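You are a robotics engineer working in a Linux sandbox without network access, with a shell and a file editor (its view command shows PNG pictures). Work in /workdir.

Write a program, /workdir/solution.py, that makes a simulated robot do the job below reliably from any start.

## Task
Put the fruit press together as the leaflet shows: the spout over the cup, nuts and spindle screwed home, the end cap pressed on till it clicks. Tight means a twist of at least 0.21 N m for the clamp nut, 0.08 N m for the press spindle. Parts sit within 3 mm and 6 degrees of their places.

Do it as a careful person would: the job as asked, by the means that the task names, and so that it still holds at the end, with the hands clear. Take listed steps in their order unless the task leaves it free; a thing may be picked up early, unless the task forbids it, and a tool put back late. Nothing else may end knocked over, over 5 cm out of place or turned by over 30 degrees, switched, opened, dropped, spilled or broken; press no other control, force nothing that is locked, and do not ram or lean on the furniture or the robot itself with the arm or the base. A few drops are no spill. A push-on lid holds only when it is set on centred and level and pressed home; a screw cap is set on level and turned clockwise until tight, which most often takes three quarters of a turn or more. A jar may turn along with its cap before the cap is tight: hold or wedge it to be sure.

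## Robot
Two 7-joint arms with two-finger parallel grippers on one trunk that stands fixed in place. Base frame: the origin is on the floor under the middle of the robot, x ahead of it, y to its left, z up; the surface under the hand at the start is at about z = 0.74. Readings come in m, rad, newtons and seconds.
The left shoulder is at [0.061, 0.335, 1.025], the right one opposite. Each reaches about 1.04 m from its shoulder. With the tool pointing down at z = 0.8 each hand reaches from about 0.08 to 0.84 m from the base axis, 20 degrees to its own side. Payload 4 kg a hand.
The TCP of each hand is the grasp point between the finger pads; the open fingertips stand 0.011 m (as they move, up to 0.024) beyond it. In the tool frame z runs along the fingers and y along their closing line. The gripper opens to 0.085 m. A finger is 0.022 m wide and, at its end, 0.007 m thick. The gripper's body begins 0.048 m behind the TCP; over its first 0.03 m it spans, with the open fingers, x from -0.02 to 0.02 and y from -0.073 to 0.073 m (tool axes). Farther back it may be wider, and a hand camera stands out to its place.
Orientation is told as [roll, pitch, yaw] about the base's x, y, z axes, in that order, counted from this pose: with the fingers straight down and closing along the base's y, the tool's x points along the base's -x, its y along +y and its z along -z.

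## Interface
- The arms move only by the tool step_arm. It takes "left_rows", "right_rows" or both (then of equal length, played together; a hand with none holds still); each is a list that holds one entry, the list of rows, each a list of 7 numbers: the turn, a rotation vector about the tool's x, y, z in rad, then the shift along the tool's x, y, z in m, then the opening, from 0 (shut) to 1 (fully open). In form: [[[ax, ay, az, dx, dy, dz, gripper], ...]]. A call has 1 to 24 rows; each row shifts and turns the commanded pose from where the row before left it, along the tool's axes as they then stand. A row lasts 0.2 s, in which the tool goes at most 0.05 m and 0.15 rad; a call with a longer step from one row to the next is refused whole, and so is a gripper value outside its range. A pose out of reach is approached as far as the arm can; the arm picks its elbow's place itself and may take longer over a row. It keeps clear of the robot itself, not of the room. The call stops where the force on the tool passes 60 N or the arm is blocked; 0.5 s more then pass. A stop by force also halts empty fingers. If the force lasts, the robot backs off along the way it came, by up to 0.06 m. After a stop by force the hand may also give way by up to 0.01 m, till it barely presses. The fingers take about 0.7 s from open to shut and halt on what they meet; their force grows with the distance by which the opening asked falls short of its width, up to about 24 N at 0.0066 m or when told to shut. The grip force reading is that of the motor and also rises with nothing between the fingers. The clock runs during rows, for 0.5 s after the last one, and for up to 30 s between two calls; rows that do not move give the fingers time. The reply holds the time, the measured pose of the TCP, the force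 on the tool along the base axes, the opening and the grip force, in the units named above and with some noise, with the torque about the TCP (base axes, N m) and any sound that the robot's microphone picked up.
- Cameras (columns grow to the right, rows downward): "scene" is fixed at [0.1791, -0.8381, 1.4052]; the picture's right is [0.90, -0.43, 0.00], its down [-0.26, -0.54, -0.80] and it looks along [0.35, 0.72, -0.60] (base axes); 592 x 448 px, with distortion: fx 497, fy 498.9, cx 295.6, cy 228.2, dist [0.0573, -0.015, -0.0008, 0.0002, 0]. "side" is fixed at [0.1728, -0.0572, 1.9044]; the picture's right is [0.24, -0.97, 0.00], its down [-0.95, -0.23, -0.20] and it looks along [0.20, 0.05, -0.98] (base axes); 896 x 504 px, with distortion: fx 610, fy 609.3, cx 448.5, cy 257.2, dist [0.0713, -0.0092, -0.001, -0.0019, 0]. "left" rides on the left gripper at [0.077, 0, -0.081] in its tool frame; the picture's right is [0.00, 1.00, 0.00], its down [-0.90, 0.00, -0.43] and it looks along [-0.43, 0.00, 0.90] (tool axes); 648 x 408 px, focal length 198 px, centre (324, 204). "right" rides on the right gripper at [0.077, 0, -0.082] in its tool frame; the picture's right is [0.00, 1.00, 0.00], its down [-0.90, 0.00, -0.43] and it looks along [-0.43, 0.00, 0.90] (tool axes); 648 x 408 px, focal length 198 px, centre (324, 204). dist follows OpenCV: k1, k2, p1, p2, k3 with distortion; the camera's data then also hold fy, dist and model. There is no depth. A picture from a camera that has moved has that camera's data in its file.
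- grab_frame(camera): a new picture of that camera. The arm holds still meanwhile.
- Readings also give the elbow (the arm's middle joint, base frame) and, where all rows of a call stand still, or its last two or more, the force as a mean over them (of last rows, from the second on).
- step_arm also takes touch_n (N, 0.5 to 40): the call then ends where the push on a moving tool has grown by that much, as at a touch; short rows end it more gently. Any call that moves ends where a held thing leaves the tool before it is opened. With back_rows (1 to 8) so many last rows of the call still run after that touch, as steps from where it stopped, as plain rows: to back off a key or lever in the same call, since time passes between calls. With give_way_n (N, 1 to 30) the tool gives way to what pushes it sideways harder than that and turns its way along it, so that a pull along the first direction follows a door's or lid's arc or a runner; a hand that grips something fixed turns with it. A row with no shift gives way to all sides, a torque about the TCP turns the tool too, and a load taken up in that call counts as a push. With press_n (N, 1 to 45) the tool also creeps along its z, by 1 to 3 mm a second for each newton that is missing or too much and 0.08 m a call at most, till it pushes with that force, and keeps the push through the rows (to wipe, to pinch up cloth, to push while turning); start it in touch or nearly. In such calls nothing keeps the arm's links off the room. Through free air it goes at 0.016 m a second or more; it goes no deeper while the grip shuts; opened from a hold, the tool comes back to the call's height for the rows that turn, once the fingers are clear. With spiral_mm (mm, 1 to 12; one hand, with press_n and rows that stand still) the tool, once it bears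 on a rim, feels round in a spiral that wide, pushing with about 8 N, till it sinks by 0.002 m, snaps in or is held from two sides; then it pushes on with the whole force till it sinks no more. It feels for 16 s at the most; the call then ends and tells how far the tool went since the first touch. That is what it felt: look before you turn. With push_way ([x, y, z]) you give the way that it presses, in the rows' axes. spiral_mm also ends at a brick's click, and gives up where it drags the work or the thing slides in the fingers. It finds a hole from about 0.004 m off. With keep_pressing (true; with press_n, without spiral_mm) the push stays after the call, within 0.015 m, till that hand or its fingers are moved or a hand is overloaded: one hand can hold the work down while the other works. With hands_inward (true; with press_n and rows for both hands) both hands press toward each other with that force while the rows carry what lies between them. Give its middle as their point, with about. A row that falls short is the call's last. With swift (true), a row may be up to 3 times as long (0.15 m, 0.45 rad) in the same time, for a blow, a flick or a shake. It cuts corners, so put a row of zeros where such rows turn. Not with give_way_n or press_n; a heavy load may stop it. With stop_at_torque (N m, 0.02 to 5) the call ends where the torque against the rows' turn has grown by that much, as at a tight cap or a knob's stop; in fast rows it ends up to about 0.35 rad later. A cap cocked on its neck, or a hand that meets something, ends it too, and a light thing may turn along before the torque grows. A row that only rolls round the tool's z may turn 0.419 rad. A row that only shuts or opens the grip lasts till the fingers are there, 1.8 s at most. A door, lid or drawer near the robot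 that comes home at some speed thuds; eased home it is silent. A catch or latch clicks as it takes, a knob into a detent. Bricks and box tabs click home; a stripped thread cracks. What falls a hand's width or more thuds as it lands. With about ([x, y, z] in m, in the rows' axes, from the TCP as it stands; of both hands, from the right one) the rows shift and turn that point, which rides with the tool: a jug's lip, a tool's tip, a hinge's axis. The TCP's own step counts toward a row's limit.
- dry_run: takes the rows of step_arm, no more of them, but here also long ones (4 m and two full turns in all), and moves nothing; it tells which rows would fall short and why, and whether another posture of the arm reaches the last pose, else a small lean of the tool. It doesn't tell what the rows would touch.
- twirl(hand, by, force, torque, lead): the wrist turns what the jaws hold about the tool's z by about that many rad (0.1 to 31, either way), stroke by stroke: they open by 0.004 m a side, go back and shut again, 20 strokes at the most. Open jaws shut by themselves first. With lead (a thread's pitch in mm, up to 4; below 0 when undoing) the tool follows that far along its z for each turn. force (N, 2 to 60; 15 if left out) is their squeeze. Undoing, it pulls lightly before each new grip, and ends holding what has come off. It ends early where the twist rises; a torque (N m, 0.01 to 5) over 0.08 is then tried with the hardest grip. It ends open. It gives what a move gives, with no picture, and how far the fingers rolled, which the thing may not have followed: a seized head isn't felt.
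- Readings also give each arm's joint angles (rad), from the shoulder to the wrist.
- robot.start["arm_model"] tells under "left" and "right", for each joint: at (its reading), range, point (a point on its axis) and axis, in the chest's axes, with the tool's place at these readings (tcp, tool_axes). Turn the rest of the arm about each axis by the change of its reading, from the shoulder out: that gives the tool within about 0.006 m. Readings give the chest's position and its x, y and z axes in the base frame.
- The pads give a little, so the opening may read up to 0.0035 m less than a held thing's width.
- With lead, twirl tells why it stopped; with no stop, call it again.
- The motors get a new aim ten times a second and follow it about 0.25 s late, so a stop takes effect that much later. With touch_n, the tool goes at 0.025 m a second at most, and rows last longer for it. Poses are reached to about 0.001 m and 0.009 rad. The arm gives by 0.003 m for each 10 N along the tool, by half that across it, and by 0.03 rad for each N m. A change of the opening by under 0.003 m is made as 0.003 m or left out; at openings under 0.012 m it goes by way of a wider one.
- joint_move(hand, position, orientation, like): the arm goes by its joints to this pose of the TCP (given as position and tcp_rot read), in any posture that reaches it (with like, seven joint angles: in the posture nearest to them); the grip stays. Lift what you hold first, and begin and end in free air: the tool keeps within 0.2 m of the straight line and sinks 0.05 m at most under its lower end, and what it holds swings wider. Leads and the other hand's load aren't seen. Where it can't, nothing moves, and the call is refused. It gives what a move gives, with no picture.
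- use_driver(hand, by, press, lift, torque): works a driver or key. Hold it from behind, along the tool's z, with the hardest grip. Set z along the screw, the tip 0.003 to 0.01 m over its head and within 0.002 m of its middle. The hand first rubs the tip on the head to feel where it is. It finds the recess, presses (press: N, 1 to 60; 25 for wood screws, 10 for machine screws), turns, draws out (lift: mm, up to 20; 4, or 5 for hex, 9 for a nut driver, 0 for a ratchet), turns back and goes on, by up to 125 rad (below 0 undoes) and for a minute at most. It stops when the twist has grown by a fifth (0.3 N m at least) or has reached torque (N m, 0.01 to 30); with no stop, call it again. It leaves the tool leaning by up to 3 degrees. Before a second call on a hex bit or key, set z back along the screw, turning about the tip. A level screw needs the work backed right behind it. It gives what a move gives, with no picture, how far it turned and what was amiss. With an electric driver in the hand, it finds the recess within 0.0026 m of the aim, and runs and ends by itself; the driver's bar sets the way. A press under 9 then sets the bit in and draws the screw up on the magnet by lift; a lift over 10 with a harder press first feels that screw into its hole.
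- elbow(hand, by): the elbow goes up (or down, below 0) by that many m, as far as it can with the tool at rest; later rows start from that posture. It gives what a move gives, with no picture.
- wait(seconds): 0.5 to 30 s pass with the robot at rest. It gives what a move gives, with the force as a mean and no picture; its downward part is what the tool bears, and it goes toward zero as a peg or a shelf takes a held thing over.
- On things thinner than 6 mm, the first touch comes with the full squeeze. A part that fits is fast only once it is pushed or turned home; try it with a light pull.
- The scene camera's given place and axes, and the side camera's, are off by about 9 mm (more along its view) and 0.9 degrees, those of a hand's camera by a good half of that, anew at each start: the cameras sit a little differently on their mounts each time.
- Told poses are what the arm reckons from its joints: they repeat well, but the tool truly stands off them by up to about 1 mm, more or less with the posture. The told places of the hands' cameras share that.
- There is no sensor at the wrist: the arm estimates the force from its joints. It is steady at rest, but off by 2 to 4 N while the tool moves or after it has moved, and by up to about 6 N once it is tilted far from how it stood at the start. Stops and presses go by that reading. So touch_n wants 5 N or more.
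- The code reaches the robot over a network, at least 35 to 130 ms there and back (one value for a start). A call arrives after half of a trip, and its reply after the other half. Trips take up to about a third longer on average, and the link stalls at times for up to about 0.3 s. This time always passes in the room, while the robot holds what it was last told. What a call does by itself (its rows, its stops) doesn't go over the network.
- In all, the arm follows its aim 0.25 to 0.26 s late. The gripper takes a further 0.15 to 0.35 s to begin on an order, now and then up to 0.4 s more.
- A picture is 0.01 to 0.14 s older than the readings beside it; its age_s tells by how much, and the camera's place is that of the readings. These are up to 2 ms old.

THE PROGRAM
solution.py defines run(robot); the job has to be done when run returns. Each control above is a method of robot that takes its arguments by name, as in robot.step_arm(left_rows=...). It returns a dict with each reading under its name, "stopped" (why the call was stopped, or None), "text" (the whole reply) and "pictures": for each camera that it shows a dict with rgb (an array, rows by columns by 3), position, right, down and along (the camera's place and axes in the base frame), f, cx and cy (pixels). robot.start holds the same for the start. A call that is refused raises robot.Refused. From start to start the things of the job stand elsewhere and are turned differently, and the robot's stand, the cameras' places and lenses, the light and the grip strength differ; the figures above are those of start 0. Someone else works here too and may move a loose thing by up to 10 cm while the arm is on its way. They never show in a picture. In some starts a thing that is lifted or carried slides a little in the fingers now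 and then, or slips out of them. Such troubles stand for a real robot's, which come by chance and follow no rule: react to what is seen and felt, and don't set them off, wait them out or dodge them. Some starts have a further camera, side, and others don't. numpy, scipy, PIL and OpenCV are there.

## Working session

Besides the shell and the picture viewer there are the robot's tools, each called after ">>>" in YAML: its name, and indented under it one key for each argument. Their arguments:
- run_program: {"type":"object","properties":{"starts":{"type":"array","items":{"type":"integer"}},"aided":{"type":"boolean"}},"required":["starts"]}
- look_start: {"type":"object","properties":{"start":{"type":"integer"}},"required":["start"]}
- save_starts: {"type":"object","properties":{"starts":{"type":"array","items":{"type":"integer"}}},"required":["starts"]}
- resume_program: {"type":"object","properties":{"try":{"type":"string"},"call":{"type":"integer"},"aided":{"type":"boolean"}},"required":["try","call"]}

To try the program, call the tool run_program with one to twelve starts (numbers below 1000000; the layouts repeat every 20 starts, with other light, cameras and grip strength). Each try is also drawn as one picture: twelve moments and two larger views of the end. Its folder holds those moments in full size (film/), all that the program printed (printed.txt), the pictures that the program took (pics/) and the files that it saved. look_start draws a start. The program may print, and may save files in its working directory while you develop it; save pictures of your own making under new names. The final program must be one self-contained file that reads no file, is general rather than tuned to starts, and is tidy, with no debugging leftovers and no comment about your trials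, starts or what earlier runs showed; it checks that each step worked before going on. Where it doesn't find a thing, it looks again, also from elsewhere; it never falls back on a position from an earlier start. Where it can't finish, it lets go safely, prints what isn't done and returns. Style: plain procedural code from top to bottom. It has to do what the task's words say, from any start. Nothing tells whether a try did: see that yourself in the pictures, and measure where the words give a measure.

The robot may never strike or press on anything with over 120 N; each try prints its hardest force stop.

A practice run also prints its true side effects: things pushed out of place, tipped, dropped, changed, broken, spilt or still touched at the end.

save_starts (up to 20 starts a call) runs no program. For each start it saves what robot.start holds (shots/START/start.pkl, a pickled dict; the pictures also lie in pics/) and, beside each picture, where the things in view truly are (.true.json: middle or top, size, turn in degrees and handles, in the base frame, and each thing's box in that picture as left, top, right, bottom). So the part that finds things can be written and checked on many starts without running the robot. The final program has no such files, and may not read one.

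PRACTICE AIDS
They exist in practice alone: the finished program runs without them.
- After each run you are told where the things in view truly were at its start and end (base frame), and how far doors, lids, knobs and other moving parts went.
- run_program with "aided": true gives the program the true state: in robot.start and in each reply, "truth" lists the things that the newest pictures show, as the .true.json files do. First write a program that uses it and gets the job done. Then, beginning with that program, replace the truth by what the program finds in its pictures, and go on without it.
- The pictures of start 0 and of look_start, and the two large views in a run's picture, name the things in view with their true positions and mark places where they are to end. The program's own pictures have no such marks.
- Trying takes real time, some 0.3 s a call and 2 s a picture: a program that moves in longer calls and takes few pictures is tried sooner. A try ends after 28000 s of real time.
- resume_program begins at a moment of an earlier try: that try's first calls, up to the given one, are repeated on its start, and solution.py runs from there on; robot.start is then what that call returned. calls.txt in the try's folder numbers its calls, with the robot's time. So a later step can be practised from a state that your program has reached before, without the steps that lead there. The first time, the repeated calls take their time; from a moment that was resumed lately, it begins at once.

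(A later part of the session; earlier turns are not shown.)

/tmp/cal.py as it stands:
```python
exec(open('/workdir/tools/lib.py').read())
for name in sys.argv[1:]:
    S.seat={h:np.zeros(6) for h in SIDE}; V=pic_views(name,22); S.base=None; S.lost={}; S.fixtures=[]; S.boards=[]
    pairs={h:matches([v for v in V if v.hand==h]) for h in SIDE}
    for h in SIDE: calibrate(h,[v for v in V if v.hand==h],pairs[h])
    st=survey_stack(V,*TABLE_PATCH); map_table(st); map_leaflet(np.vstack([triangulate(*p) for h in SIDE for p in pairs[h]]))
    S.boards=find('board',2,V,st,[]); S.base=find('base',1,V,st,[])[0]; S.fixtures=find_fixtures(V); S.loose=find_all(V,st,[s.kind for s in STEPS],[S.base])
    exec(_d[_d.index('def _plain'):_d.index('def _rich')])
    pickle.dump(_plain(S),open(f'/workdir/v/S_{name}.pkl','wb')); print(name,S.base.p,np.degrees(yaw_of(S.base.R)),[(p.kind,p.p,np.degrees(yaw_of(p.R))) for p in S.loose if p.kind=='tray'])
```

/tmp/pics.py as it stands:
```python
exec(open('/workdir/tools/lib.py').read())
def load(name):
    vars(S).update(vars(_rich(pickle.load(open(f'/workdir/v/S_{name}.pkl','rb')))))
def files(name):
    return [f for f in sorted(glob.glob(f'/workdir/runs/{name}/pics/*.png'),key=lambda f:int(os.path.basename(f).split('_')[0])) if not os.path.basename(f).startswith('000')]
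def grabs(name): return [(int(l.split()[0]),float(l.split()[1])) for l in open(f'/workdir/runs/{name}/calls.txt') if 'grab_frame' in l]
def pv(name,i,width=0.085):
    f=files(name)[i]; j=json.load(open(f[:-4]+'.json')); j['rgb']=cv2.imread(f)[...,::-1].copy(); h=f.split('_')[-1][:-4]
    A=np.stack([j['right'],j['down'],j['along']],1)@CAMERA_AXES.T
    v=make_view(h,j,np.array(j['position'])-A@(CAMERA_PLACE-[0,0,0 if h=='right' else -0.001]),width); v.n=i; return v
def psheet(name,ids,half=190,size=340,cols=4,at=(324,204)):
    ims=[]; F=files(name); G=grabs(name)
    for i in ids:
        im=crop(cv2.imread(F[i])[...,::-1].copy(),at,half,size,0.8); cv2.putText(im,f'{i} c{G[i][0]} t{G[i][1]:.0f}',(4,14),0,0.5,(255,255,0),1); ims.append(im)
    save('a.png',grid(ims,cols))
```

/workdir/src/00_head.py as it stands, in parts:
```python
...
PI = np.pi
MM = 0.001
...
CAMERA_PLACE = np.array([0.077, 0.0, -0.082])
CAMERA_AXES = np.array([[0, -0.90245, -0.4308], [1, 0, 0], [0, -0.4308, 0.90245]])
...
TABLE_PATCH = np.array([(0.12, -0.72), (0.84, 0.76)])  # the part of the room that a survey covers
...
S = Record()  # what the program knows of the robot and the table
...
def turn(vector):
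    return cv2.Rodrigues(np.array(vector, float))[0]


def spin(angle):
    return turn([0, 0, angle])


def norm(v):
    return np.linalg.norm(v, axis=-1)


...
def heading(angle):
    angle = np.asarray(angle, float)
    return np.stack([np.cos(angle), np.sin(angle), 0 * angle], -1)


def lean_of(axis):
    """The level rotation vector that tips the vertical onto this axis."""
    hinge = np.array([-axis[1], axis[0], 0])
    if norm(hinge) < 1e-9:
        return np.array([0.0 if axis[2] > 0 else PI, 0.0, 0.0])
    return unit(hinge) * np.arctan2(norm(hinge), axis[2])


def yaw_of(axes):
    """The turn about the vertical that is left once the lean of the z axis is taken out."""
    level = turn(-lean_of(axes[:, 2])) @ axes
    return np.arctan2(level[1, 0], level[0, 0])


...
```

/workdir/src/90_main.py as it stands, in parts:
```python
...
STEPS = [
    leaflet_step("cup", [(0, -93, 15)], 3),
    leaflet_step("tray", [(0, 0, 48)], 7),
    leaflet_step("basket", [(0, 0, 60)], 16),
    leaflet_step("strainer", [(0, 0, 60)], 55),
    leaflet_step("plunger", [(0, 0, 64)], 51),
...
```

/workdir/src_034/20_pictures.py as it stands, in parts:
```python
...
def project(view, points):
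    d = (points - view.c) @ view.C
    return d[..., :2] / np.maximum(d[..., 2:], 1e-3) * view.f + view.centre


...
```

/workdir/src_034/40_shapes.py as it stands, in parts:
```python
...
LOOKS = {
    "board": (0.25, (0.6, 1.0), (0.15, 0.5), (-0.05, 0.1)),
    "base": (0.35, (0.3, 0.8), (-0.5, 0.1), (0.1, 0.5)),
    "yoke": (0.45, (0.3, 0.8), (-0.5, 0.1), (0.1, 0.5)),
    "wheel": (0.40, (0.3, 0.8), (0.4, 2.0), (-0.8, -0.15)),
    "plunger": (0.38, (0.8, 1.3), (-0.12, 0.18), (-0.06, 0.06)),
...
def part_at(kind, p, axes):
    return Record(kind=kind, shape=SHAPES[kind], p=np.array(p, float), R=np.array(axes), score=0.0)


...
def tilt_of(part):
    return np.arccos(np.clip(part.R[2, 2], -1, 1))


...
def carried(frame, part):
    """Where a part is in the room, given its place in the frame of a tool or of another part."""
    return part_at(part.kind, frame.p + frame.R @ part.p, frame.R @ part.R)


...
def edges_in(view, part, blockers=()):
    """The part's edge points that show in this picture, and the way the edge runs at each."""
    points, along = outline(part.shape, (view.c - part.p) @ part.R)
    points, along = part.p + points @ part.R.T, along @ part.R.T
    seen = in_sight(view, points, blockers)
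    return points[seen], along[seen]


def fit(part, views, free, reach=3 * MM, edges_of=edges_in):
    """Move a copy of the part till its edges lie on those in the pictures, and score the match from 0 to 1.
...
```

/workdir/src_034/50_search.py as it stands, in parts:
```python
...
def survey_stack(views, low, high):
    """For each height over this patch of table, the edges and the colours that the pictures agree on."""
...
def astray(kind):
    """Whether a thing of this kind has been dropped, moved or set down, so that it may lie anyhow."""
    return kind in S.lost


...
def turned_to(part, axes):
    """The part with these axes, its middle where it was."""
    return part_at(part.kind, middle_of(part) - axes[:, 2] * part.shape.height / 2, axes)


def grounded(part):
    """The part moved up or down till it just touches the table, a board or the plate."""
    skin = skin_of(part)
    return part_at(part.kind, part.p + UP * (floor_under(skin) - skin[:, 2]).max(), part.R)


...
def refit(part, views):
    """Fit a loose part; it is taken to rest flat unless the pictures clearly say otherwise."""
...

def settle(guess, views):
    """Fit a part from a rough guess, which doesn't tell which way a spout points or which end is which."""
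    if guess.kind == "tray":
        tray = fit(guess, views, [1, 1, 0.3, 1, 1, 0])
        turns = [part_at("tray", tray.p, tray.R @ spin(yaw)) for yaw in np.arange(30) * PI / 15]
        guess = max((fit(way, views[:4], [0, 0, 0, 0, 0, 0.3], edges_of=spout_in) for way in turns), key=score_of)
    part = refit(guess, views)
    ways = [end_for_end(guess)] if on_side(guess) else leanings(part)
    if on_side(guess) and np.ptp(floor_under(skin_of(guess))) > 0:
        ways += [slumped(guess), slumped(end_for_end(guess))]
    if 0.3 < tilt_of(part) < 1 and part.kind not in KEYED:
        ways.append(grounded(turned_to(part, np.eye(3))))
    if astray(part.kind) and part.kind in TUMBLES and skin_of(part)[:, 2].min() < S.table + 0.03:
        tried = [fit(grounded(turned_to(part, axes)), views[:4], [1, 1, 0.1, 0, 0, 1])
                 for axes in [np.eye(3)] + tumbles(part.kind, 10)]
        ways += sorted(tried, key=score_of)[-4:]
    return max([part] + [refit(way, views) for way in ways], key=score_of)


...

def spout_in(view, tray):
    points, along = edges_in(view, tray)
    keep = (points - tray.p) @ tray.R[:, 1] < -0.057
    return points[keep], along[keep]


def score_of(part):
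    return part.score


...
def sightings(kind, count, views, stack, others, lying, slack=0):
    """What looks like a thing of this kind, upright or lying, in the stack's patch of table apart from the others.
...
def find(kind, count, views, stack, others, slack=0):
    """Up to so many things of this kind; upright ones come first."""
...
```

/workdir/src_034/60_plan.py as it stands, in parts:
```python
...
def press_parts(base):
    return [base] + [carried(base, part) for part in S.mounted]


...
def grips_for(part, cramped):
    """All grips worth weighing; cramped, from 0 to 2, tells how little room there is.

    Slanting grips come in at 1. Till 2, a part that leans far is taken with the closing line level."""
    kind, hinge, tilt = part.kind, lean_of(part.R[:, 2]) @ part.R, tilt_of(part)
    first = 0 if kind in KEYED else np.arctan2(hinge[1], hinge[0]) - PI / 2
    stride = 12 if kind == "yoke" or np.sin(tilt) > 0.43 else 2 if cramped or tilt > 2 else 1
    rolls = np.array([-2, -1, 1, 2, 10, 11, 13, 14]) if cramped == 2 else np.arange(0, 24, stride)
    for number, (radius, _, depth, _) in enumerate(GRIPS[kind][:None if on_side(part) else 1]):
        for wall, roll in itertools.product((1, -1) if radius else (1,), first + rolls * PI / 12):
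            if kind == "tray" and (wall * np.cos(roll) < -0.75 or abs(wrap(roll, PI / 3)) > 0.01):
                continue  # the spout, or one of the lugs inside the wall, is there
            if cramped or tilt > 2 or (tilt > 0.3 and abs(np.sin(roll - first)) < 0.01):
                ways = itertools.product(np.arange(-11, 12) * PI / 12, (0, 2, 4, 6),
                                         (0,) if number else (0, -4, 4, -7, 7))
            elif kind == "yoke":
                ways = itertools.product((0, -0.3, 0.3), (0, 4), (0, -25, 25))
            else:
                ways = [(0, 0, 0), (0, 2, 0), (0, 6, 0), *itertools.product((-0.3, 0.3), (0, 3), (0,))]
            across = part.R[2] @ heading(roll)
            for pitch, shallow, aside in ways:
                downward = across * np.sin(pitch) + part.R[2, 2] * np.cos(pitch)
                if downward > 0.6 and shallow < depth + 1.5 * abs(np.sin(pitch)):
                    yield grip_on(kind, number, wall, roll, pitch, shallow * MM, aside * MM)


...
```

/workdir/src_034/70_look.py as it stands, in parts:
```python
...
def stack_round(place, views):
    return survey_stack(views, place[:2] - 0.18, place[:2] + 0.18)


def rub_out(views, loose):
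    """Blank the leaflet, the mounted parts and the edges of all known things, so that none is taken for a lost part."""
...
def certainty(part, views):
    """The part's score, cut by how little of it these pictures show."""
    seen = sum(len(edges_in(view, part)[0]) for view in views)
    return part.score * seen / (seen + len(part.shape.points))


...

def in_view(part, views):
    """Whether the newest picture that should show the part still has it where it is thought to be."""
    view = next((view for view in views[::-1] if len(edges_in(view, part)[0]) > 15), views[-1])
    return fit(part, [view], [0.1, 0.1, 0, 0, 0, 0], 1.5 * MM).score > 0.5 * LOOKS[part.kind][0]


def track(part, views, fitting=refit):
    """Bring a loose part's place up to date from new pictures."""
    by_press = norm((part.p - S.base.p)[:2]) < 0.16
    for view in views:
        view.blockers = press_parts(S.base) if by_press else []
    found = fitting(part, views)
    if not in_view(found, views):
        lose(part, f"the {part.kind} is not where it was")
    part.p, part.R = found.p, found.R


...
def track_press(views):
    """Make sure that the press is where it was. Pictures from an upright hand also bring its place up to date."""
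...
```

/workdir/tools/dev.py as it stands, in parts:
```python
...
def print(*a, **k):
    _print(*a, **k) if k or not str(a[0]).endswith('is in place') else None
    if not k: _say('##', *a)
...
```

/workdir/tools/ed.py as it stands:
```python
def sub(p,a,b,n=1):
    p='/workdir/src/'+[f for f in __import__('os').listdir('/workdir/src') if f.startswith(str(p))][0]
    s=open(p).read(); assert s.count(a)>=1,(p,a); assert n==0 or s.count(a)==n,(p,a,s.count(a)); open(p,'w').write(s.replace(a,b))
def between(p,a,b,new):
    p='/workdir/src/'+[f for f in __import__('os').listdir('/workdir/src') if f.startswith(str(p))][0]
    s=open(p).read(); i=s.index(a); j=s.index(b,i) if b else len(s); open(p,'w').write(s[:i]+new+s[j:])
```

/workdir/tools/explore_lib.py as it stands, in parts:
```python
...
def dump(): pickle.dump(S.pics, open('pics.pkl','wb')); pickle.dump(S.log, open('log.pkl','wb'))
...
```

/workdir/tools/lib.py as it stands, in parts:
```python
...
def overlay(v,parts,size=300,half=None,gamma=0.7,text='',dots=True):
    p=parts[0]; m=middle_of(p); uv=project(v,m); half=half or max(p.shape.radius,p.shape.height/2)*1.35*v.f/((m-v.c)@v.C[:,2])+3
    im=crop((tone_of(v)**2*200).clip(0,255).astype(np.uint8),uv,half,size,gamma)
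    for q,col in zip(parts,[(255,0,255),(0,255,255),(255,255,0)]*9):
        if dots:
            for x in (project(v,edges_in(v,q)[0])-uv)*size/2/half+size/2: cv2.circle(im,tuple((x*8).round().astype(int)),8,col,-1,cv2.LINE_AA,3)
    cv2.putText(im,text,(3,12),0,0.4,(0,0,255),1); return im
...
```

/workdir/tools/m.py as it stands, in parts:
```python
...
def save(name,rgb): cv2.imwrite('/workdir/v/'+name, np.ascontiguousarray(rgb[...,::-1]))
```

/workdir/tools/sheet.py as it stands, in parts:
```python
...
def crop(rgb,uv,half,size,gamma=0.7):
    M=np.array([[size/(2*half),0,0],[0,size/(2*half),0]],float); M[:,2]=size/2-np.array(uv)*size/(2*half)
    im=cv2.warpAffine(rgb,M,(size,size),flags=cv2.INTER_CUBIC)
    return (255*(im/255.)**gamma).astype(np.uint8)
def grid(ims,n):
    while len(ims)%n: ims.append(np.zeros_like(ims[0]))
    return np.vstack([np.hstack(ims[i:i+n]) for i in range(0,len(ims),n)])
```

View /workdir/v/a.png

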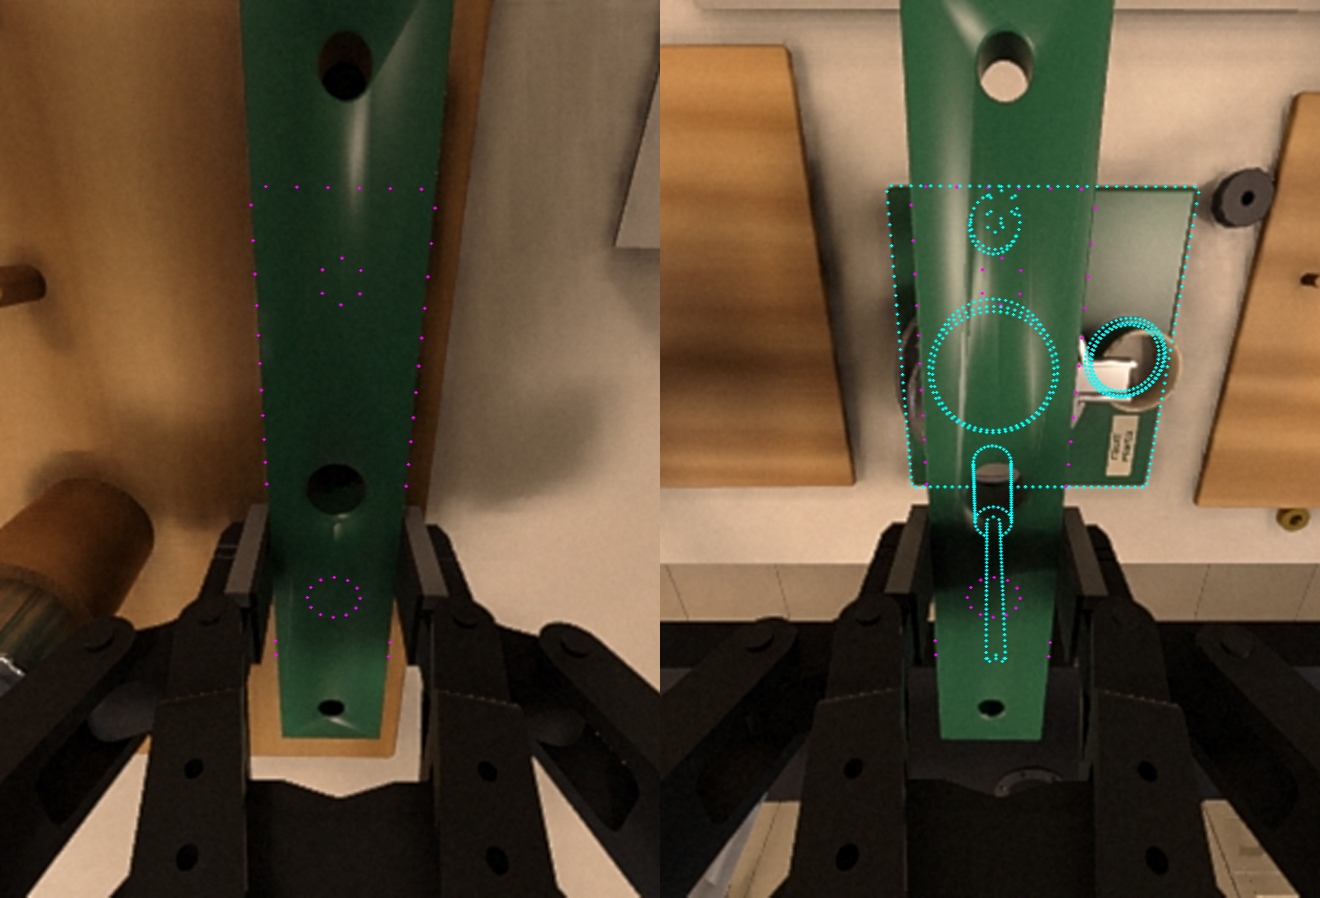

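```bash
cd /workdir; (python /tmp/cal.py 035_start141 035_start143 & python /tmp/cal.py 035_start145 035_start146; wait); ls -la runs/*/views.pkl | awk '{print $5, $9}' | awk '$1>1000000' | tr '\n' ';' | sed 's/runs.//g; s/.views.pkl//g'
```

```text
035_start141 [0.485 0.003 0.74 ] -2.128235063774971 [('tray', array([0.583, 0.313, 0.751]), np.float64(73.12263908817918))]
035_start143 [0.575 0.043 0.74 ] -96.11013999579373 [('tray', array([0.642, 0.414, 0.75 ]), np.float64(171.3002464491627))]
035_start145 [0.599 0.103 0.74 ] -88.77452519211268 [('tray', array([0.684, 0.497, 0.748]), np.float64(65.05341496743449))]
035_start146 [0.52  0.099 0.74 ] -88.18456795638276 [('tray', array([0.326, 0.517, 0.748]), np.float64(94.89982712657962))]
17459022 006_start0;17459022 006_start1;17459022 006_start2;17459022 006_start3;17459022 006_start4;17459022 006_start5;17459022 006_start6;17459022 006_start7;17459022 006_start8;11110350 006_start9;17459022 007_start10;17459022 007_start11;17459022 007_start12;17459022 007_start13;17459022 007_start14;17459022 007_start15;17459022 007_start16;17459022 007_start17;17459022 007_start18;17459022 007_start19;17459022 007_start9;23808076 008_start1;3174531 009_start1;19046502 010_start1;38886177 012_start1;22220666 013_start1;10822979 021_start36;40661739 023_start27;13494790 024_start27;26862128 027_start38;35799348 032_start7;19057101 033_start1;
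```

```bash
cd /workdir; python - <<'EOF'
exec(open('/tmp/pics.py').read())
n='035_start148'; load(n); S.mounted=[part_at('cup',STEPS[0].places[0],np.eye(3))]; S.loose=[p for p in S.loose if p.kind not in('tray','cup')]
S.lost={'tray':None}
W=[pv(n,i,0.05) for i in range(35,40)]
rub_out(W,S.loose); st=stack_round(np.array([0.53,0.15,0.8]),W)
F=sightings('tray',1,W,st,S.loose+press_parts(S.base)[1:],False)
print('near',[(p.p*1e3,np.degrees(tilt_of(p)),np.degrees(yaw_of(p.R)),p.score,certainty(p,W)) for p in F])
V=[pv(n,i) for i in range(40,62)]; rub_out(V,[]); st=survey_stack(V,*TABLE_PATCH)
F=find('tray',1,V,st,press_parts(S.base)[1:]); print('survey',[(p.p*1e3,np.degrees(tilt_of(p)),np.degrees(yaw_of(p.R)),p.score) for p in F])
C=[pv(n,i) for i in range(62,66)]
for v in C: v.blockers=press_parts(S.base)
t=settle(F[0],C); print('settle',t.p*1e3,np.degrees(tilt_of(t)),np.degrees(yaw_of(t.R)),t.score)
tray=fit(F[0],C,[1,1,0.3,1,1,0])
for yaw in np.arange(30)*PI/15:
    w=fit(part_at('tray',tray.p,tray.R@spin(yaw)),C,[0,0,0,0,0,0.3],edges_of=spout_in); print(f'{np.degrees(yaw_of(w.R)):.0f}:{w.score:.2f}/{sum(len(spout_in(v,w)[0]) for v in C)}',end=' ')
pickle.dump((t.p,t.R),open('/tmp/t148.pkl','wb'))
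save('a.png',grid([overlay(v,[t],340) for v in C],4))
EOF
```

```text
near [(array([559.294, 120.384, 758.04 ]), np.float64(4.462711309181065), np.float64(-98.91482470703549), np.float64(0.29939222962106476), np.float64(0.1491136396556276))]
survey [(array([557.968, 120.415, 758.378]), np.float64(8.537736462515939e-07), np.float64(-129.33091383949537), np.float64(0.24829424435843805))]
settle [559.701 120.092 758.236] 0.0 1.2412439862361122 0.29674262761480996
-134:-0.02/54 -122:-0.02/45 -104:-0.01/32 -91:0.06/19 -81:0.00/0 -69:0.00/0 -57:0.00/0 -42:-0.04/27 -37:-0.05/32 -19:-0.01/58 -5:0.05/56 1:0.09/58 13:0.02/63 23:0.03/71 40:-0.03/67 51:-0.03/65 62:-0.07/56 76:-0.07/64 83:-0.09/65 97:-0.09/58 107:-0.06/55 119:-0.03/61 137:-0.04/62 141:-0.03/62 163:0.02/67 173:-0.03/67 -178:0.03/67 -168:0.03/62 -150:-0.12/59 -140:-0.08/63 
```

View /workdir/v/a.png

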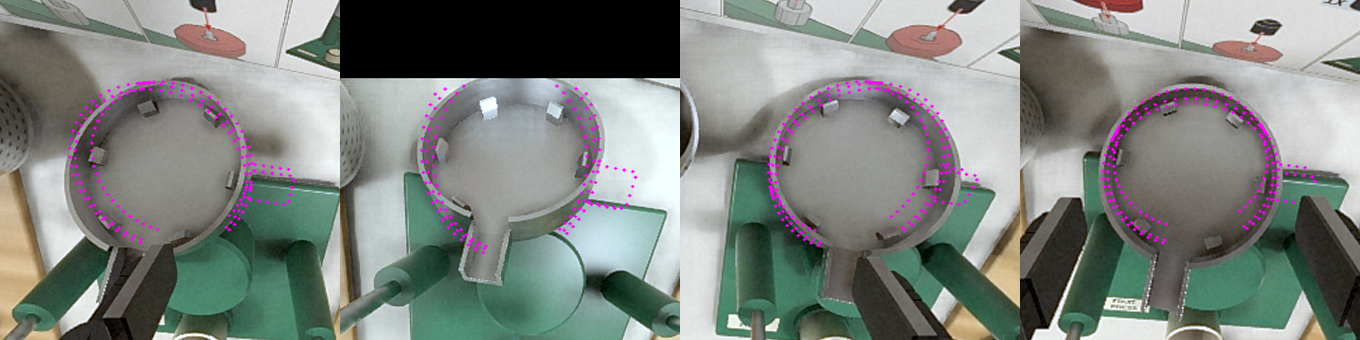

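```bash
cd /workdir; cat > /tmp/t1.py <<'EOF'
exec(open('/tmp/pics.py').read())
n='035_start148'; load(n); S.mounted=[part_at('cup',STEPS[0].places[0],np.eye(3))]; S.loose=[p for p in S.loose if p.kind not in('tray','cup')]
S.lost={'tray':None}
t=part_at('tray',*pickle.load(open('/tmp/t148.pkl','rb')))
for ids,w in ((range(62,66),0.085),(range(35,40),0.05)):
    C=[pv(n,i,w) for i in ids]
    for v in C: v.blockers=press_parts(S.base)
    t0=time.time(); res=[]
    for tilt in (0.25,0.5,0.75):
        for a in np.arange(8)*PI/4:
            g=grounded(turned_to(t,turn(tilt*heading(a)))); f=fit(fit(g,C,[1,1,1,1,1,0],6*MM),C,[1,1,1,1,1,0]); res.append(f)
            print(f'{tilt},{np.degrees(a):.0f}:{f.score:.2f}/t{np.degrees(tilt_of(f)):.0f}',end=' ')
    b=max(res,key=score_of); print('\n',time.time()-t0,b.p*1e3,np.degrees(lean_of(b.R[:,2])),b.score)
    for yaw in np.arange(30)*PI/15:
        w=fit(part_at('tray',b.p,b.R@spin(yaw)),C,[0,0,0,0,0,0.3],edges_of=spout_in); print(f'{np.degrees(yaw_of(w.R)):.0f}:{w.score:.2f}',end=' ')
    print()
EOF
python /tmp/t1.py
```

```text
0.25,0:0.25/t13 0.25,45:0.52/t39 0.25,90:0.51/t39 0.25,135:0.53/t39 0.25,180:0.27/t24 0.25,225:0.26/t18 0.25,270:0.25/t14 0.25,315:0.28/t4 0.5,0:0.26/t17 0.5,45:0.31/t31 0.5,90:0.54/t39 0.5,135:0.51/t39 0.5,180:0.25/t16 0.5,225:0.23/t17 0.5,270:0.25/t13 0.5,315:0.22/t13 0.75,0:0.10/t32 0.75,45:0.20/t29 0.75,90:0.52/t39 0.75,135:0.54/t39 0.75,180:0.23/t29 0.75,225:0.20/t28 0.75,270:0.07/t46 0.75,315:0.12/t34 
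 4.295856237411499 [555.054 118.552 769.175] [-11.354  36.918   0.   ] 0.5378138839807272
10:0.06 15:0.12 27:0.02 43:-0.04 58:-0.04 78:0.03 85:-0.05 94:-0.08 105:-0.06 116:-0.12 136:-0.00 133:0.03 154:-0.04 168:-0.04 175:-0.04 -170:-0.06 -165:0.06 -150:0.04 -132:0.05 -124:-0.02 -109:0.07 -99:0.01 -92:0.41 -73:0.04 -63:-0.05 -53:-0.05 -44:0.04 -28:-0.02 -14:-0.01 -6:0.08 
0.25,0:0.18/t17 0.25,45:0.18/t7 0.25,90:0.23/t26 0.25,135:0.18/t8 0.25,180:0.18/t10 0.25,225:0.17/t11 0.25,270:0.18/t3 0.25,315:0.17/t2 0.5,0:0.19/t14 0.5,45:0.22/t21 0.5,90:0.22/t26 0.5,135:0.23/t26 0.5,180:0.16/t13 0.5,225:0.18/t17 0.5,270:0.18/t20 0.5,315:0.16/t26 0.75,0:0.05/t41 0.75,45:0.19/t32 0.75,90:0.46/t39 0.75,135:0.48/t39 0.75,180:0.14/t30 0.75,225:0.18/t21 0.75,270:0.17/t27 0.75,315:0.18/t28 
 4.925391912460327 [555.274 118.345 769.404] [-11.313  37.056   0.   ] 0.47869736566322696
5:0.09 21:-0.04 34:-0.04 50:0.00 59:0.07 68:-0.03 79:-0.07 96:-0.06 104:-0.02 116:-0.06 135:-0.03 138:-0.06 152:-0.04 167:-0.08 -180:0.04 -169:0.03 -165:0.07 -150:-0.02 -130:-0.02 -119:0.04 -109:0.07 -101:0.07 -90:0.41 -72:0.04 -73:0.05 -55:-0.01 -41:0.00 -28:-0.00 -20:0.05 -7:0.08 
```

```bash
cd /workdir; cat > /tmp/t2.py <<'EOF'
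exec(open('/tmp/pics.py').read())
def cross_in(view,part):
    points,along=edges_in(view,part); keep=abs(along@part.R[:,0])<0.9; return points[keep],along[keep]
for n in ['035_start141','035_start143','035_start145','035_start146','035_start148','035_start140']:
    load(n); G=grabs(n); F=files(n); S.mounted=[]
    y=[p for p in S.loose if p.kind=='yoke'][0]; out=[]
    for i in range(22,len(G)):
        j=json.load(open(F[i][:-4]+'.json')); c=np.array(j['position']); A=np.stack([j['right'],j['down'],j['along']],1)@CAMERA_AXES.T; p=c-A@CAMERA_PLACE
        if norm((p-y.p)[:2])<0.06 and p[2]<0.87 and 420<G[i][1]<720:
            v=pv(n,i,0.055); f=refit(y,[v]); s=[fit(part_at('yoke',f.p+f.R[:,0]*d*MM,f.R),[v],[0.1,0.1,0,0,0,0],1.5*MM,edges_of=cross_in).score for d in (0,8,-8,20,-20,45,-45,82,-82)]
            out.append(f'  {i} z{p[2]:.3f} s{f.score:.2f} n{len(cross_in(v,f)[0])} cross '+' '.join(f'{x:.2f}' for x in s))
    print(n); print('\n'.join(out[:6]))
EOF
python /tmp/t2.py
```

```text
035_start141
  78 z0.861 s0.76 n27 cross 0.58 -0.04 -0.01 -0.14 -0.01 -0.19 -0.07 -0.10 -0.02
  79 z0.836 s0.71 n25 cross 0.55 -0.06 -0.05 -0.16 -0.06 -0.12 -0.07 -0.08 -0.04
  80 z0.802 s0.72 n34 cross 0.54 -0.08 0.00 0.03 -0.05 -0.22 -0.14 -0.06 0.06
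  81 z0.776 s0.67 n22 cross 0.41 0.00 0.04 -0.13 -0.05 -0.09 -0.10 -0.12 0.04
  82 z0.776 s0.63 n22 cross 0.38 0.00 0.05 -0.08 0.03 -0.15 -0.09 -0.06 0.08
035_start143
  80 z0.836 s0.72 n23 cross 0.48 0.02 0.05 -0.05 -0.04 -0.04 -0.19 -0.08 -0.12
  81 z0.836 s0.75 n29 cross 0.49 0.05 0.01 -0.08 -0.04 -0.11 -0.09 -0.10 -0.02
  82 z0.821 s0.74 n34 cross 0.51 -0.06 -0.01 -0.13 -0.05 -0.22 -0.10 0.05 -0.03
  83 z0.773 s0.65 n22 cross 0.38 0.03 -0.02 -0.06 -0.05 -0.11 -0.20 -0.11 0.09
  84 z0.773 s0.63 n22 cross 0.38 -0.01 -0.03 -0.04 0.03 -0.12 -0.21 -0.08 0.04
035_start145
  80 z0.836 s0.74 n24 cross 0.53 -0.00 0.01 -0.07 0.05 -0.05 -0.10 -0.04 -0.12
  81 z0.836 s0.73 n26 cross 0.50 0.01 0.00 0.05 0.05 -0.08 -0.10 -0.11 -0.03
  82 z0.807 s0.74 n22 cross 0.44 0.03 0.03 -0.03 -0.05 0.01 -0.07 -0.03 -0.02
  83 z0.782 s0.70 n22 cross 0.42 -0.03 0.06 0.01 -0.03 0.00 -0.07 -0.01 0.02
  84 z0.782 s0.62 n22 cross 0.35 -0.06 0.12 -0.03 0.09 -0.00 -0.02 0.03 -0.01
035_start146
  81 z0.836 s0.77 n26 cross 0.59 0.02 0.04 0.00 0.09 -0.05 -0.17 -0.08 -0.11
  82 z0.836 s0.78 n24 cross 0.58 -0.09 -0.01 0.05 0.01 -0.11 -0.17 -0.07 -0.06
  83 z0.815 s0.78 n27 cross 0.54 0.07 -0.06 -0.06 -0.03 -0.05 -0.05 -0.09 -0.09
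  84 z0.776 s0.69 n22 cross 0.37 -0.07 -0.04 -0.03 0.02 -0.00 0.00 0.03 -0.05
  85 z0.775 s0.65 n22 cross 0.37 -0.00 0.01 0.02 0.03 -0.04 -0.00 0.06 0.03
035_start148
  129 z0.835 s0.78 n26 cross 0.60 0.02 0.04 -0.05 0.05 -0.03 -0.19 -0.10 -0.15
  130 z0.861 s0.75 n24 cross 0.54 -0.04 0.04 -0.04 -0.07 -0.02 -0.21 -0.08 -0.05
  131 z0.803 s0.74 n28 cross 0.51 -0.03 -0.03 -0.01 -0.04 -0.00 -0.06 -0.02 -0.05
  132 z0.775 s0.70 n28 cross 0.50 0.01 0.06 -0.03 0.01 0.00 -0.05 0.07 0.06
  133 z0.775 s0.64 n28 cross 0.50 -0.06 0.06 -0.00 0.02 0.00 -0.01 0.07 0.08
035_start140
  94 z0.835 s0.55 n28 cross -0.02 -0.01 -0.02 0.47 -0.02 -0.08 -0.16 -0.21 -0.12
  95 z0.858 s0.55 n23 cross -0.10 -0.04 -0.11 0.51 -0.14 -0.07 -0.12 -0.15 -0.04
  96 z0.807 s0.46 n28 cross -0.09 0.04 -0.09 0.52 -0.03 0.02 0.01 -0.07 0.04
  97 z0.774 s0.50 n22 cross -0.03 -0.07 -0.08 -0.05 0.00 -0.03 0.03 -0.05 0.02
  98 z0.774 s0.50 n22 cross 0.01 -0.00 -0.03 0.25 0.01 0.01 -0.03 -0.05 0.02
```

```bash
cd /workdir; python - <<'EOF'
exec(open('tools/ed.py').read())
between('50','def settle(guess, views):','    part = refit(guess, views)\n','''def propped(guess, views):
    """Fit a flat, wide thing that after a fall may lean steeply on whatever it has met."""
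    ways = [grounded(turned_to(guess, turn(tilt * heading(a)))) for tilt in (0.35, 0.7) for a in np.arange(8) * PI / 4]
    ways = [fit(way, views[:4], [1, 1, 1, 1, 1, 0], 6 * MM) for way in ways]
    return max((fit(way, views, [1, 1, 1, 1, 1, 0]) for way in [guess] + sorted(ways, key=score_of)[-3:]), key=score_of)


def marks_in(view, part):
    """The few edges that tell how a tray is turned (its spout) or where a yoke lies lengthwise (its ends and holes)."""
    points, along = edges_in(view, part)
    keep = (points - part.p) @ part.R[:, 1] < -0.057 if part.kind == "tray" else abs(along @ part.R[:, 0]) < 0.9
    return points[keep], along[keep]


def spout_found(tray, views):
    """The tray turned about its axis to where the pictures show its spout, and scored by the spout alone."""
    turns = [part_at("tray", tray.p, tray.R @ spin(yaw)) for yaw in np.arange(40) * PI / 20]
    return max((fit(way, views[:4], [0, 0, 0, 0, 0, 0.3], edges_of=marks_in) for way in turns), key=score_of)


def settle(guess, views):
    """Fit a part from a rough guess, which doesn't tell which way a spout points or which end is which."""
    if astray(guess.kind) and guess.kind in ("tray", "strainer", "wheel"):
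        guess = propped(guess, views)
    if guess.kind == "tray":
        guess = spout_found(fit(guess, views, [1, 1, 0.3, 1, 1, 0]), views)
''')
between('50','def spout_in(view, tray):','def score_of(','')
sub('60','''stride = 12 if kind == "yoke" or np.sin(tilt) > 0.43 else 2 if cramped or tilt > 2 else 1''','''stride = 12 if kind == "yoke" or (np.sin(tilt) > 0.43 and kind != "tray") else 2 if cramped or tilt > 2 else 1''')
between('70','def in_view(part, views):','def track(part','''def in_view(part, views):
    """Whether the newest picture that should show the part still has it where it is thought to be."""
    view = next((view for view in views[::-1] if len(edges_in(view, part)[0]) > 15), views[-1])
    score = fit(part, [view], [0.1, 0.1, 0, 0, 0, 0], 1.5 * MM).score
    if part.kind == "yoke" and len(marks_in(view, part)[0]) > 12:
        score = min(score, 1.5 * fit(part, [view], [0.1, 0.1, 0, 0, 0, 0], 1.5 * MM, marks_in).score)
    return score > 0.5 * LOOKS[part.kind][0]


''')
EOF
sed -i 's/spout_in/marks_in/g' /tmp/t1.py
cat > /tmp/t3.py <<'EOF'
exec(open('/tmp/pics.py').read())
TRUE={140:-7,141:-2,143:-96,145:-87,146:-87,148:165}
for k in [int(a) for a in sys.argv[1:]]:
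    n=f'035_start{k}'; load(n); G=grabs(n); F=files(n); S.lost={}
    seat=carried(S.base,part_at('tray',[0,0,0.048],np.eye(3)))
    ids=[i for i in range(22,len(G)-1) if norm((lambda j:np.array(j['position'])-np.stack([j['right'],j['down'],j['along']],1)@CAMERA_AXES.T@CAMERA_PLACE)(json.load(open(F[i][:-4]+'.json')))[:2]-S.base.p[:2])<0.07 and 1.5<G[i+1][1]-G[i][1]<2.8 and G[i][1]>195]
    S.mounted=[part_at('cup',STEPS[0].places[0],np.eye(3))]
    for i in ids[:3]:
        V=[pv(n,j,0.019) for j in (i,i+1)]
        for v in V: v.blockers=press_parts(S.base)
        f=fit(seat,V,[0.3,0.3,0.3,0.1,0.1,0.1]); s=spout_found(f,V)
        print(k,'seat',i,G[i][1],f'fit {f.score:.2f} yaw {np.degrees(yaw_of(f.R)):.1f} spout {s.score:.2f} yaw {np.degrees(yaw_of(s.R)):.1f}',[len(marks_in(v,s)[0]) for v in V],'true',TRUE[k])
    S.mounted=[part_at(s.kind,s.places[int(j>0 and STEPS[j-1] is s)],np.eye(3)) for j,s in enumerate(STEPS)]
    V=[pv(n,j,0.05) for j in (len(G)-2,len(G)-1)]
    for v in V: v.blockers=[p for p in press_parts(S.base) if p.kind!='tray']
    t0=time.time(); s=spout_found(seat,V); print(k,'last',f'spout {s.score:.2f} yaw {np.degrees(yaw_of(s.R)):.1f}',[len(marks_in(v,s)[0]) for v in V],'true',TRUE[k],f'base {np.degrees(yaw_of(S.base.R)):.1f}',time.time()-t0)
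EOF
python /tmp/t3.py 140 141 143 > /tmp/o1 & python /tmp/t3.py 145 146 148 >/tmp/o2; wait; cat /tmp/o1 /tmp/o2
```

```text
140 seat 39 223.7 fit 0.52 yaw 0.1 spout 0.40 yaw 0.1 [19, 15] true -7
140 seat 47 257.4 fit 0.35 yaw 0.4 spout 0.43 yaw 0.6 [23, 17] true -7
140 seat 57 303.7 fit 0.38 yaw 0.3 spout 0.42 yaw 0.4 [22, 17] true -7
140 last spout 0.34 yaw -5.7 [23, 19] true -7 base -0.1 1.570448875427246
141 seat 36 208.5 fit 0.54 yaw -1.7 spout 0.34 yaw -1.7 [16, 15] true -2
141 seat 44 240.8 fit 0.34 yaw -1.1 spout 0.39 yaw -1.2 [16, 16] true -2
141 seat 52 296.5 fit 0.37 yaw -0.9 spout 0.17 yaw -20.0 [9, 7] true -2
141 last spout 0.36 yaw -2.0 [23, 19] true -2 base -2.1 1.4800128936767578
143 seat 38 210.0 fit 0.56 yaw -96.5 spout 0.34 yaw -96.5 [15, 17] true -96
143 seat 46 247.4 fit 0.37 yaw -95.8 spout 0.12 yaw -95.9 [11, 15] true -96
143 seat 54 287.1 fit 0.43 yaw -96.8 spout 0.11 yaw -0.4 [11, 11] true -96
143 last spout 0.44 yaw -96.7 [20, 16] true -96 base -96.1 1.356757402420044
145 seat 38 206.0 fit 0.56 yaw -86.5 spout 0.38 yaw -86.4 [16, 15] true -87
145 seat 46 241.5 fit 0.39 yaw -88.3 spout 0.12 yaw -88.2 [11, 14] true -87
145 seat 54 278.7 fit 0.44 yaw -88.4 spout 0.10 yaw -88.5 [11, 15] true -87
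145 last spout 0.44 yaw -89.8 [21, 17] true -87 base -88.8 1.4483542442321777
146 seat 39 202.0 fit 0.57 yaw -87.3 spout 0.31 yaw -87.3 [17, 15] true -87
146 seat 47 236.1 fit 0.34 yaw -87.9 spout 0.17 yaw -87.9 [11, 15] true -87
146 seat 55 285.2 fit 0.42 yaw -88.5 spout 0.16 yaw -85.0 [10, 14] true -87
146 last spout 0.31 yaw -89.6 [20, 16] true -87 base -88.2 1.4646034240722656
148 seat 69 377.0 fit 0.29 yaw -85.7 spout 0.18 yaw 16.0 [17, 14] true 165
148 seat 72 391.6 fit 0.56 yaw -88.5 spout 0.21 yaw 164.7 [3, 6] true 165
148 seat 83 433.5 fit 0.34 yaw -87.4 spout 0.25 yaw 164.4 [15, 18] true 165
148 last spout 0.09 yaw 165.0 [3, 11] true 165 base -87.2 1.402672290802002
```

```bash
cd /workdir; cat > /tmp/t4.py <<'EOF'
exec(open('/tmp/pics.py').read())
TRUE={140:(-7,.493,.036),141:(-2,.485,-.011),143:(-96,.561,.043),145:(-87,.585,.102),146:(-87,.506,.099)}
ims=[]
for k in TRUE:
    n=f'035_start{k}'; load(n); G=grabs(n); F=files(n); S.lost={}
    S.mounted=[part_at(s.kind,s.places[int(j>0 and STEPS[j-1] is s)],np.eye(3)) for j,s in enumerate(STEPS)]
    V=[pv(n,j,0.05) for j in (len(G)-2,len(G)-1)]
    b0=S.base; track_press(V); seat=carried(S.base,part_at('tray',[0,0,0.048],np.eye(3)))
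    for v in V: v.blockers=[p for p in press_parts(S.base) if p.kind!='tray']
    s=spout_found(seat,V); print(k,f'spout {s.score:.2f} yaw {np.degrees(yaw_of(s.R)):.1f}','true',TRUE[k],f'base {np.degrees(yaw_of(S.base.R)):.1f}',(S.base.p-b0.p)*1e3,[round(np.degrees(yaw_of(spout_found(seat,[v]).R)),1) for v in V])
    t=part_at('tray',seat.p,spin(np.radians(TRUE[k][0])))
    for v in V:
        spout=t.p+t.R@[0,-0.07,0.015]; uv=project(v,spout); half=0.032*v.f/((spout-v.c)@v.C[:,2]); size=270
        im=crop(v.rgb,uv,half,size,0.7)
        for x in (project(v,marks_in(v,t)[0])-uv)*size/2/half+size/2: cv2.circle(im,tuple((x*8).round().astype(int)),10,(255,0,255),-1,cv2.LINE_AA,3)
        ims.append(im)
save('a.png',grid(ims[::2]+ims[1::2],5))
EOF
python /tmp/t4.py
```

```text
140 spout 0.34 yaw -5.8 true (-7, 0.493, 0.036) base -0.2 [0.198 0.062 0.   ] [np.float64(-8.5), np.float64(-8.1)]
141 spout 0.32 yaw -2.1 true (-2, 0.485, -0.011) base -2.0 [0.186 0.501 0.   ] [np.float64(-2.8), np.float64(-2.0)]
143 spout 0.42 yaw -95.9 true (-96, 0.561, 0.043) base -96.3 [0.398 0.969 0.   ] [np.float64(-95.9), np.float64(-95.9)]
145 spout 0.45 yaw -89.2 true (-87, 0.585, 0.102) base -88.9 [0.246 0.744 0.   ] [np.float64(-89.7), np.float64(-89.0)]
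146 spout 0.32 yaw -89.7 true (-87, 0.506, 0.099) base -88.1 [ 0.062 -0.143  0.   ] [np.float64(-90.0), np.float64(-87.0)]
```

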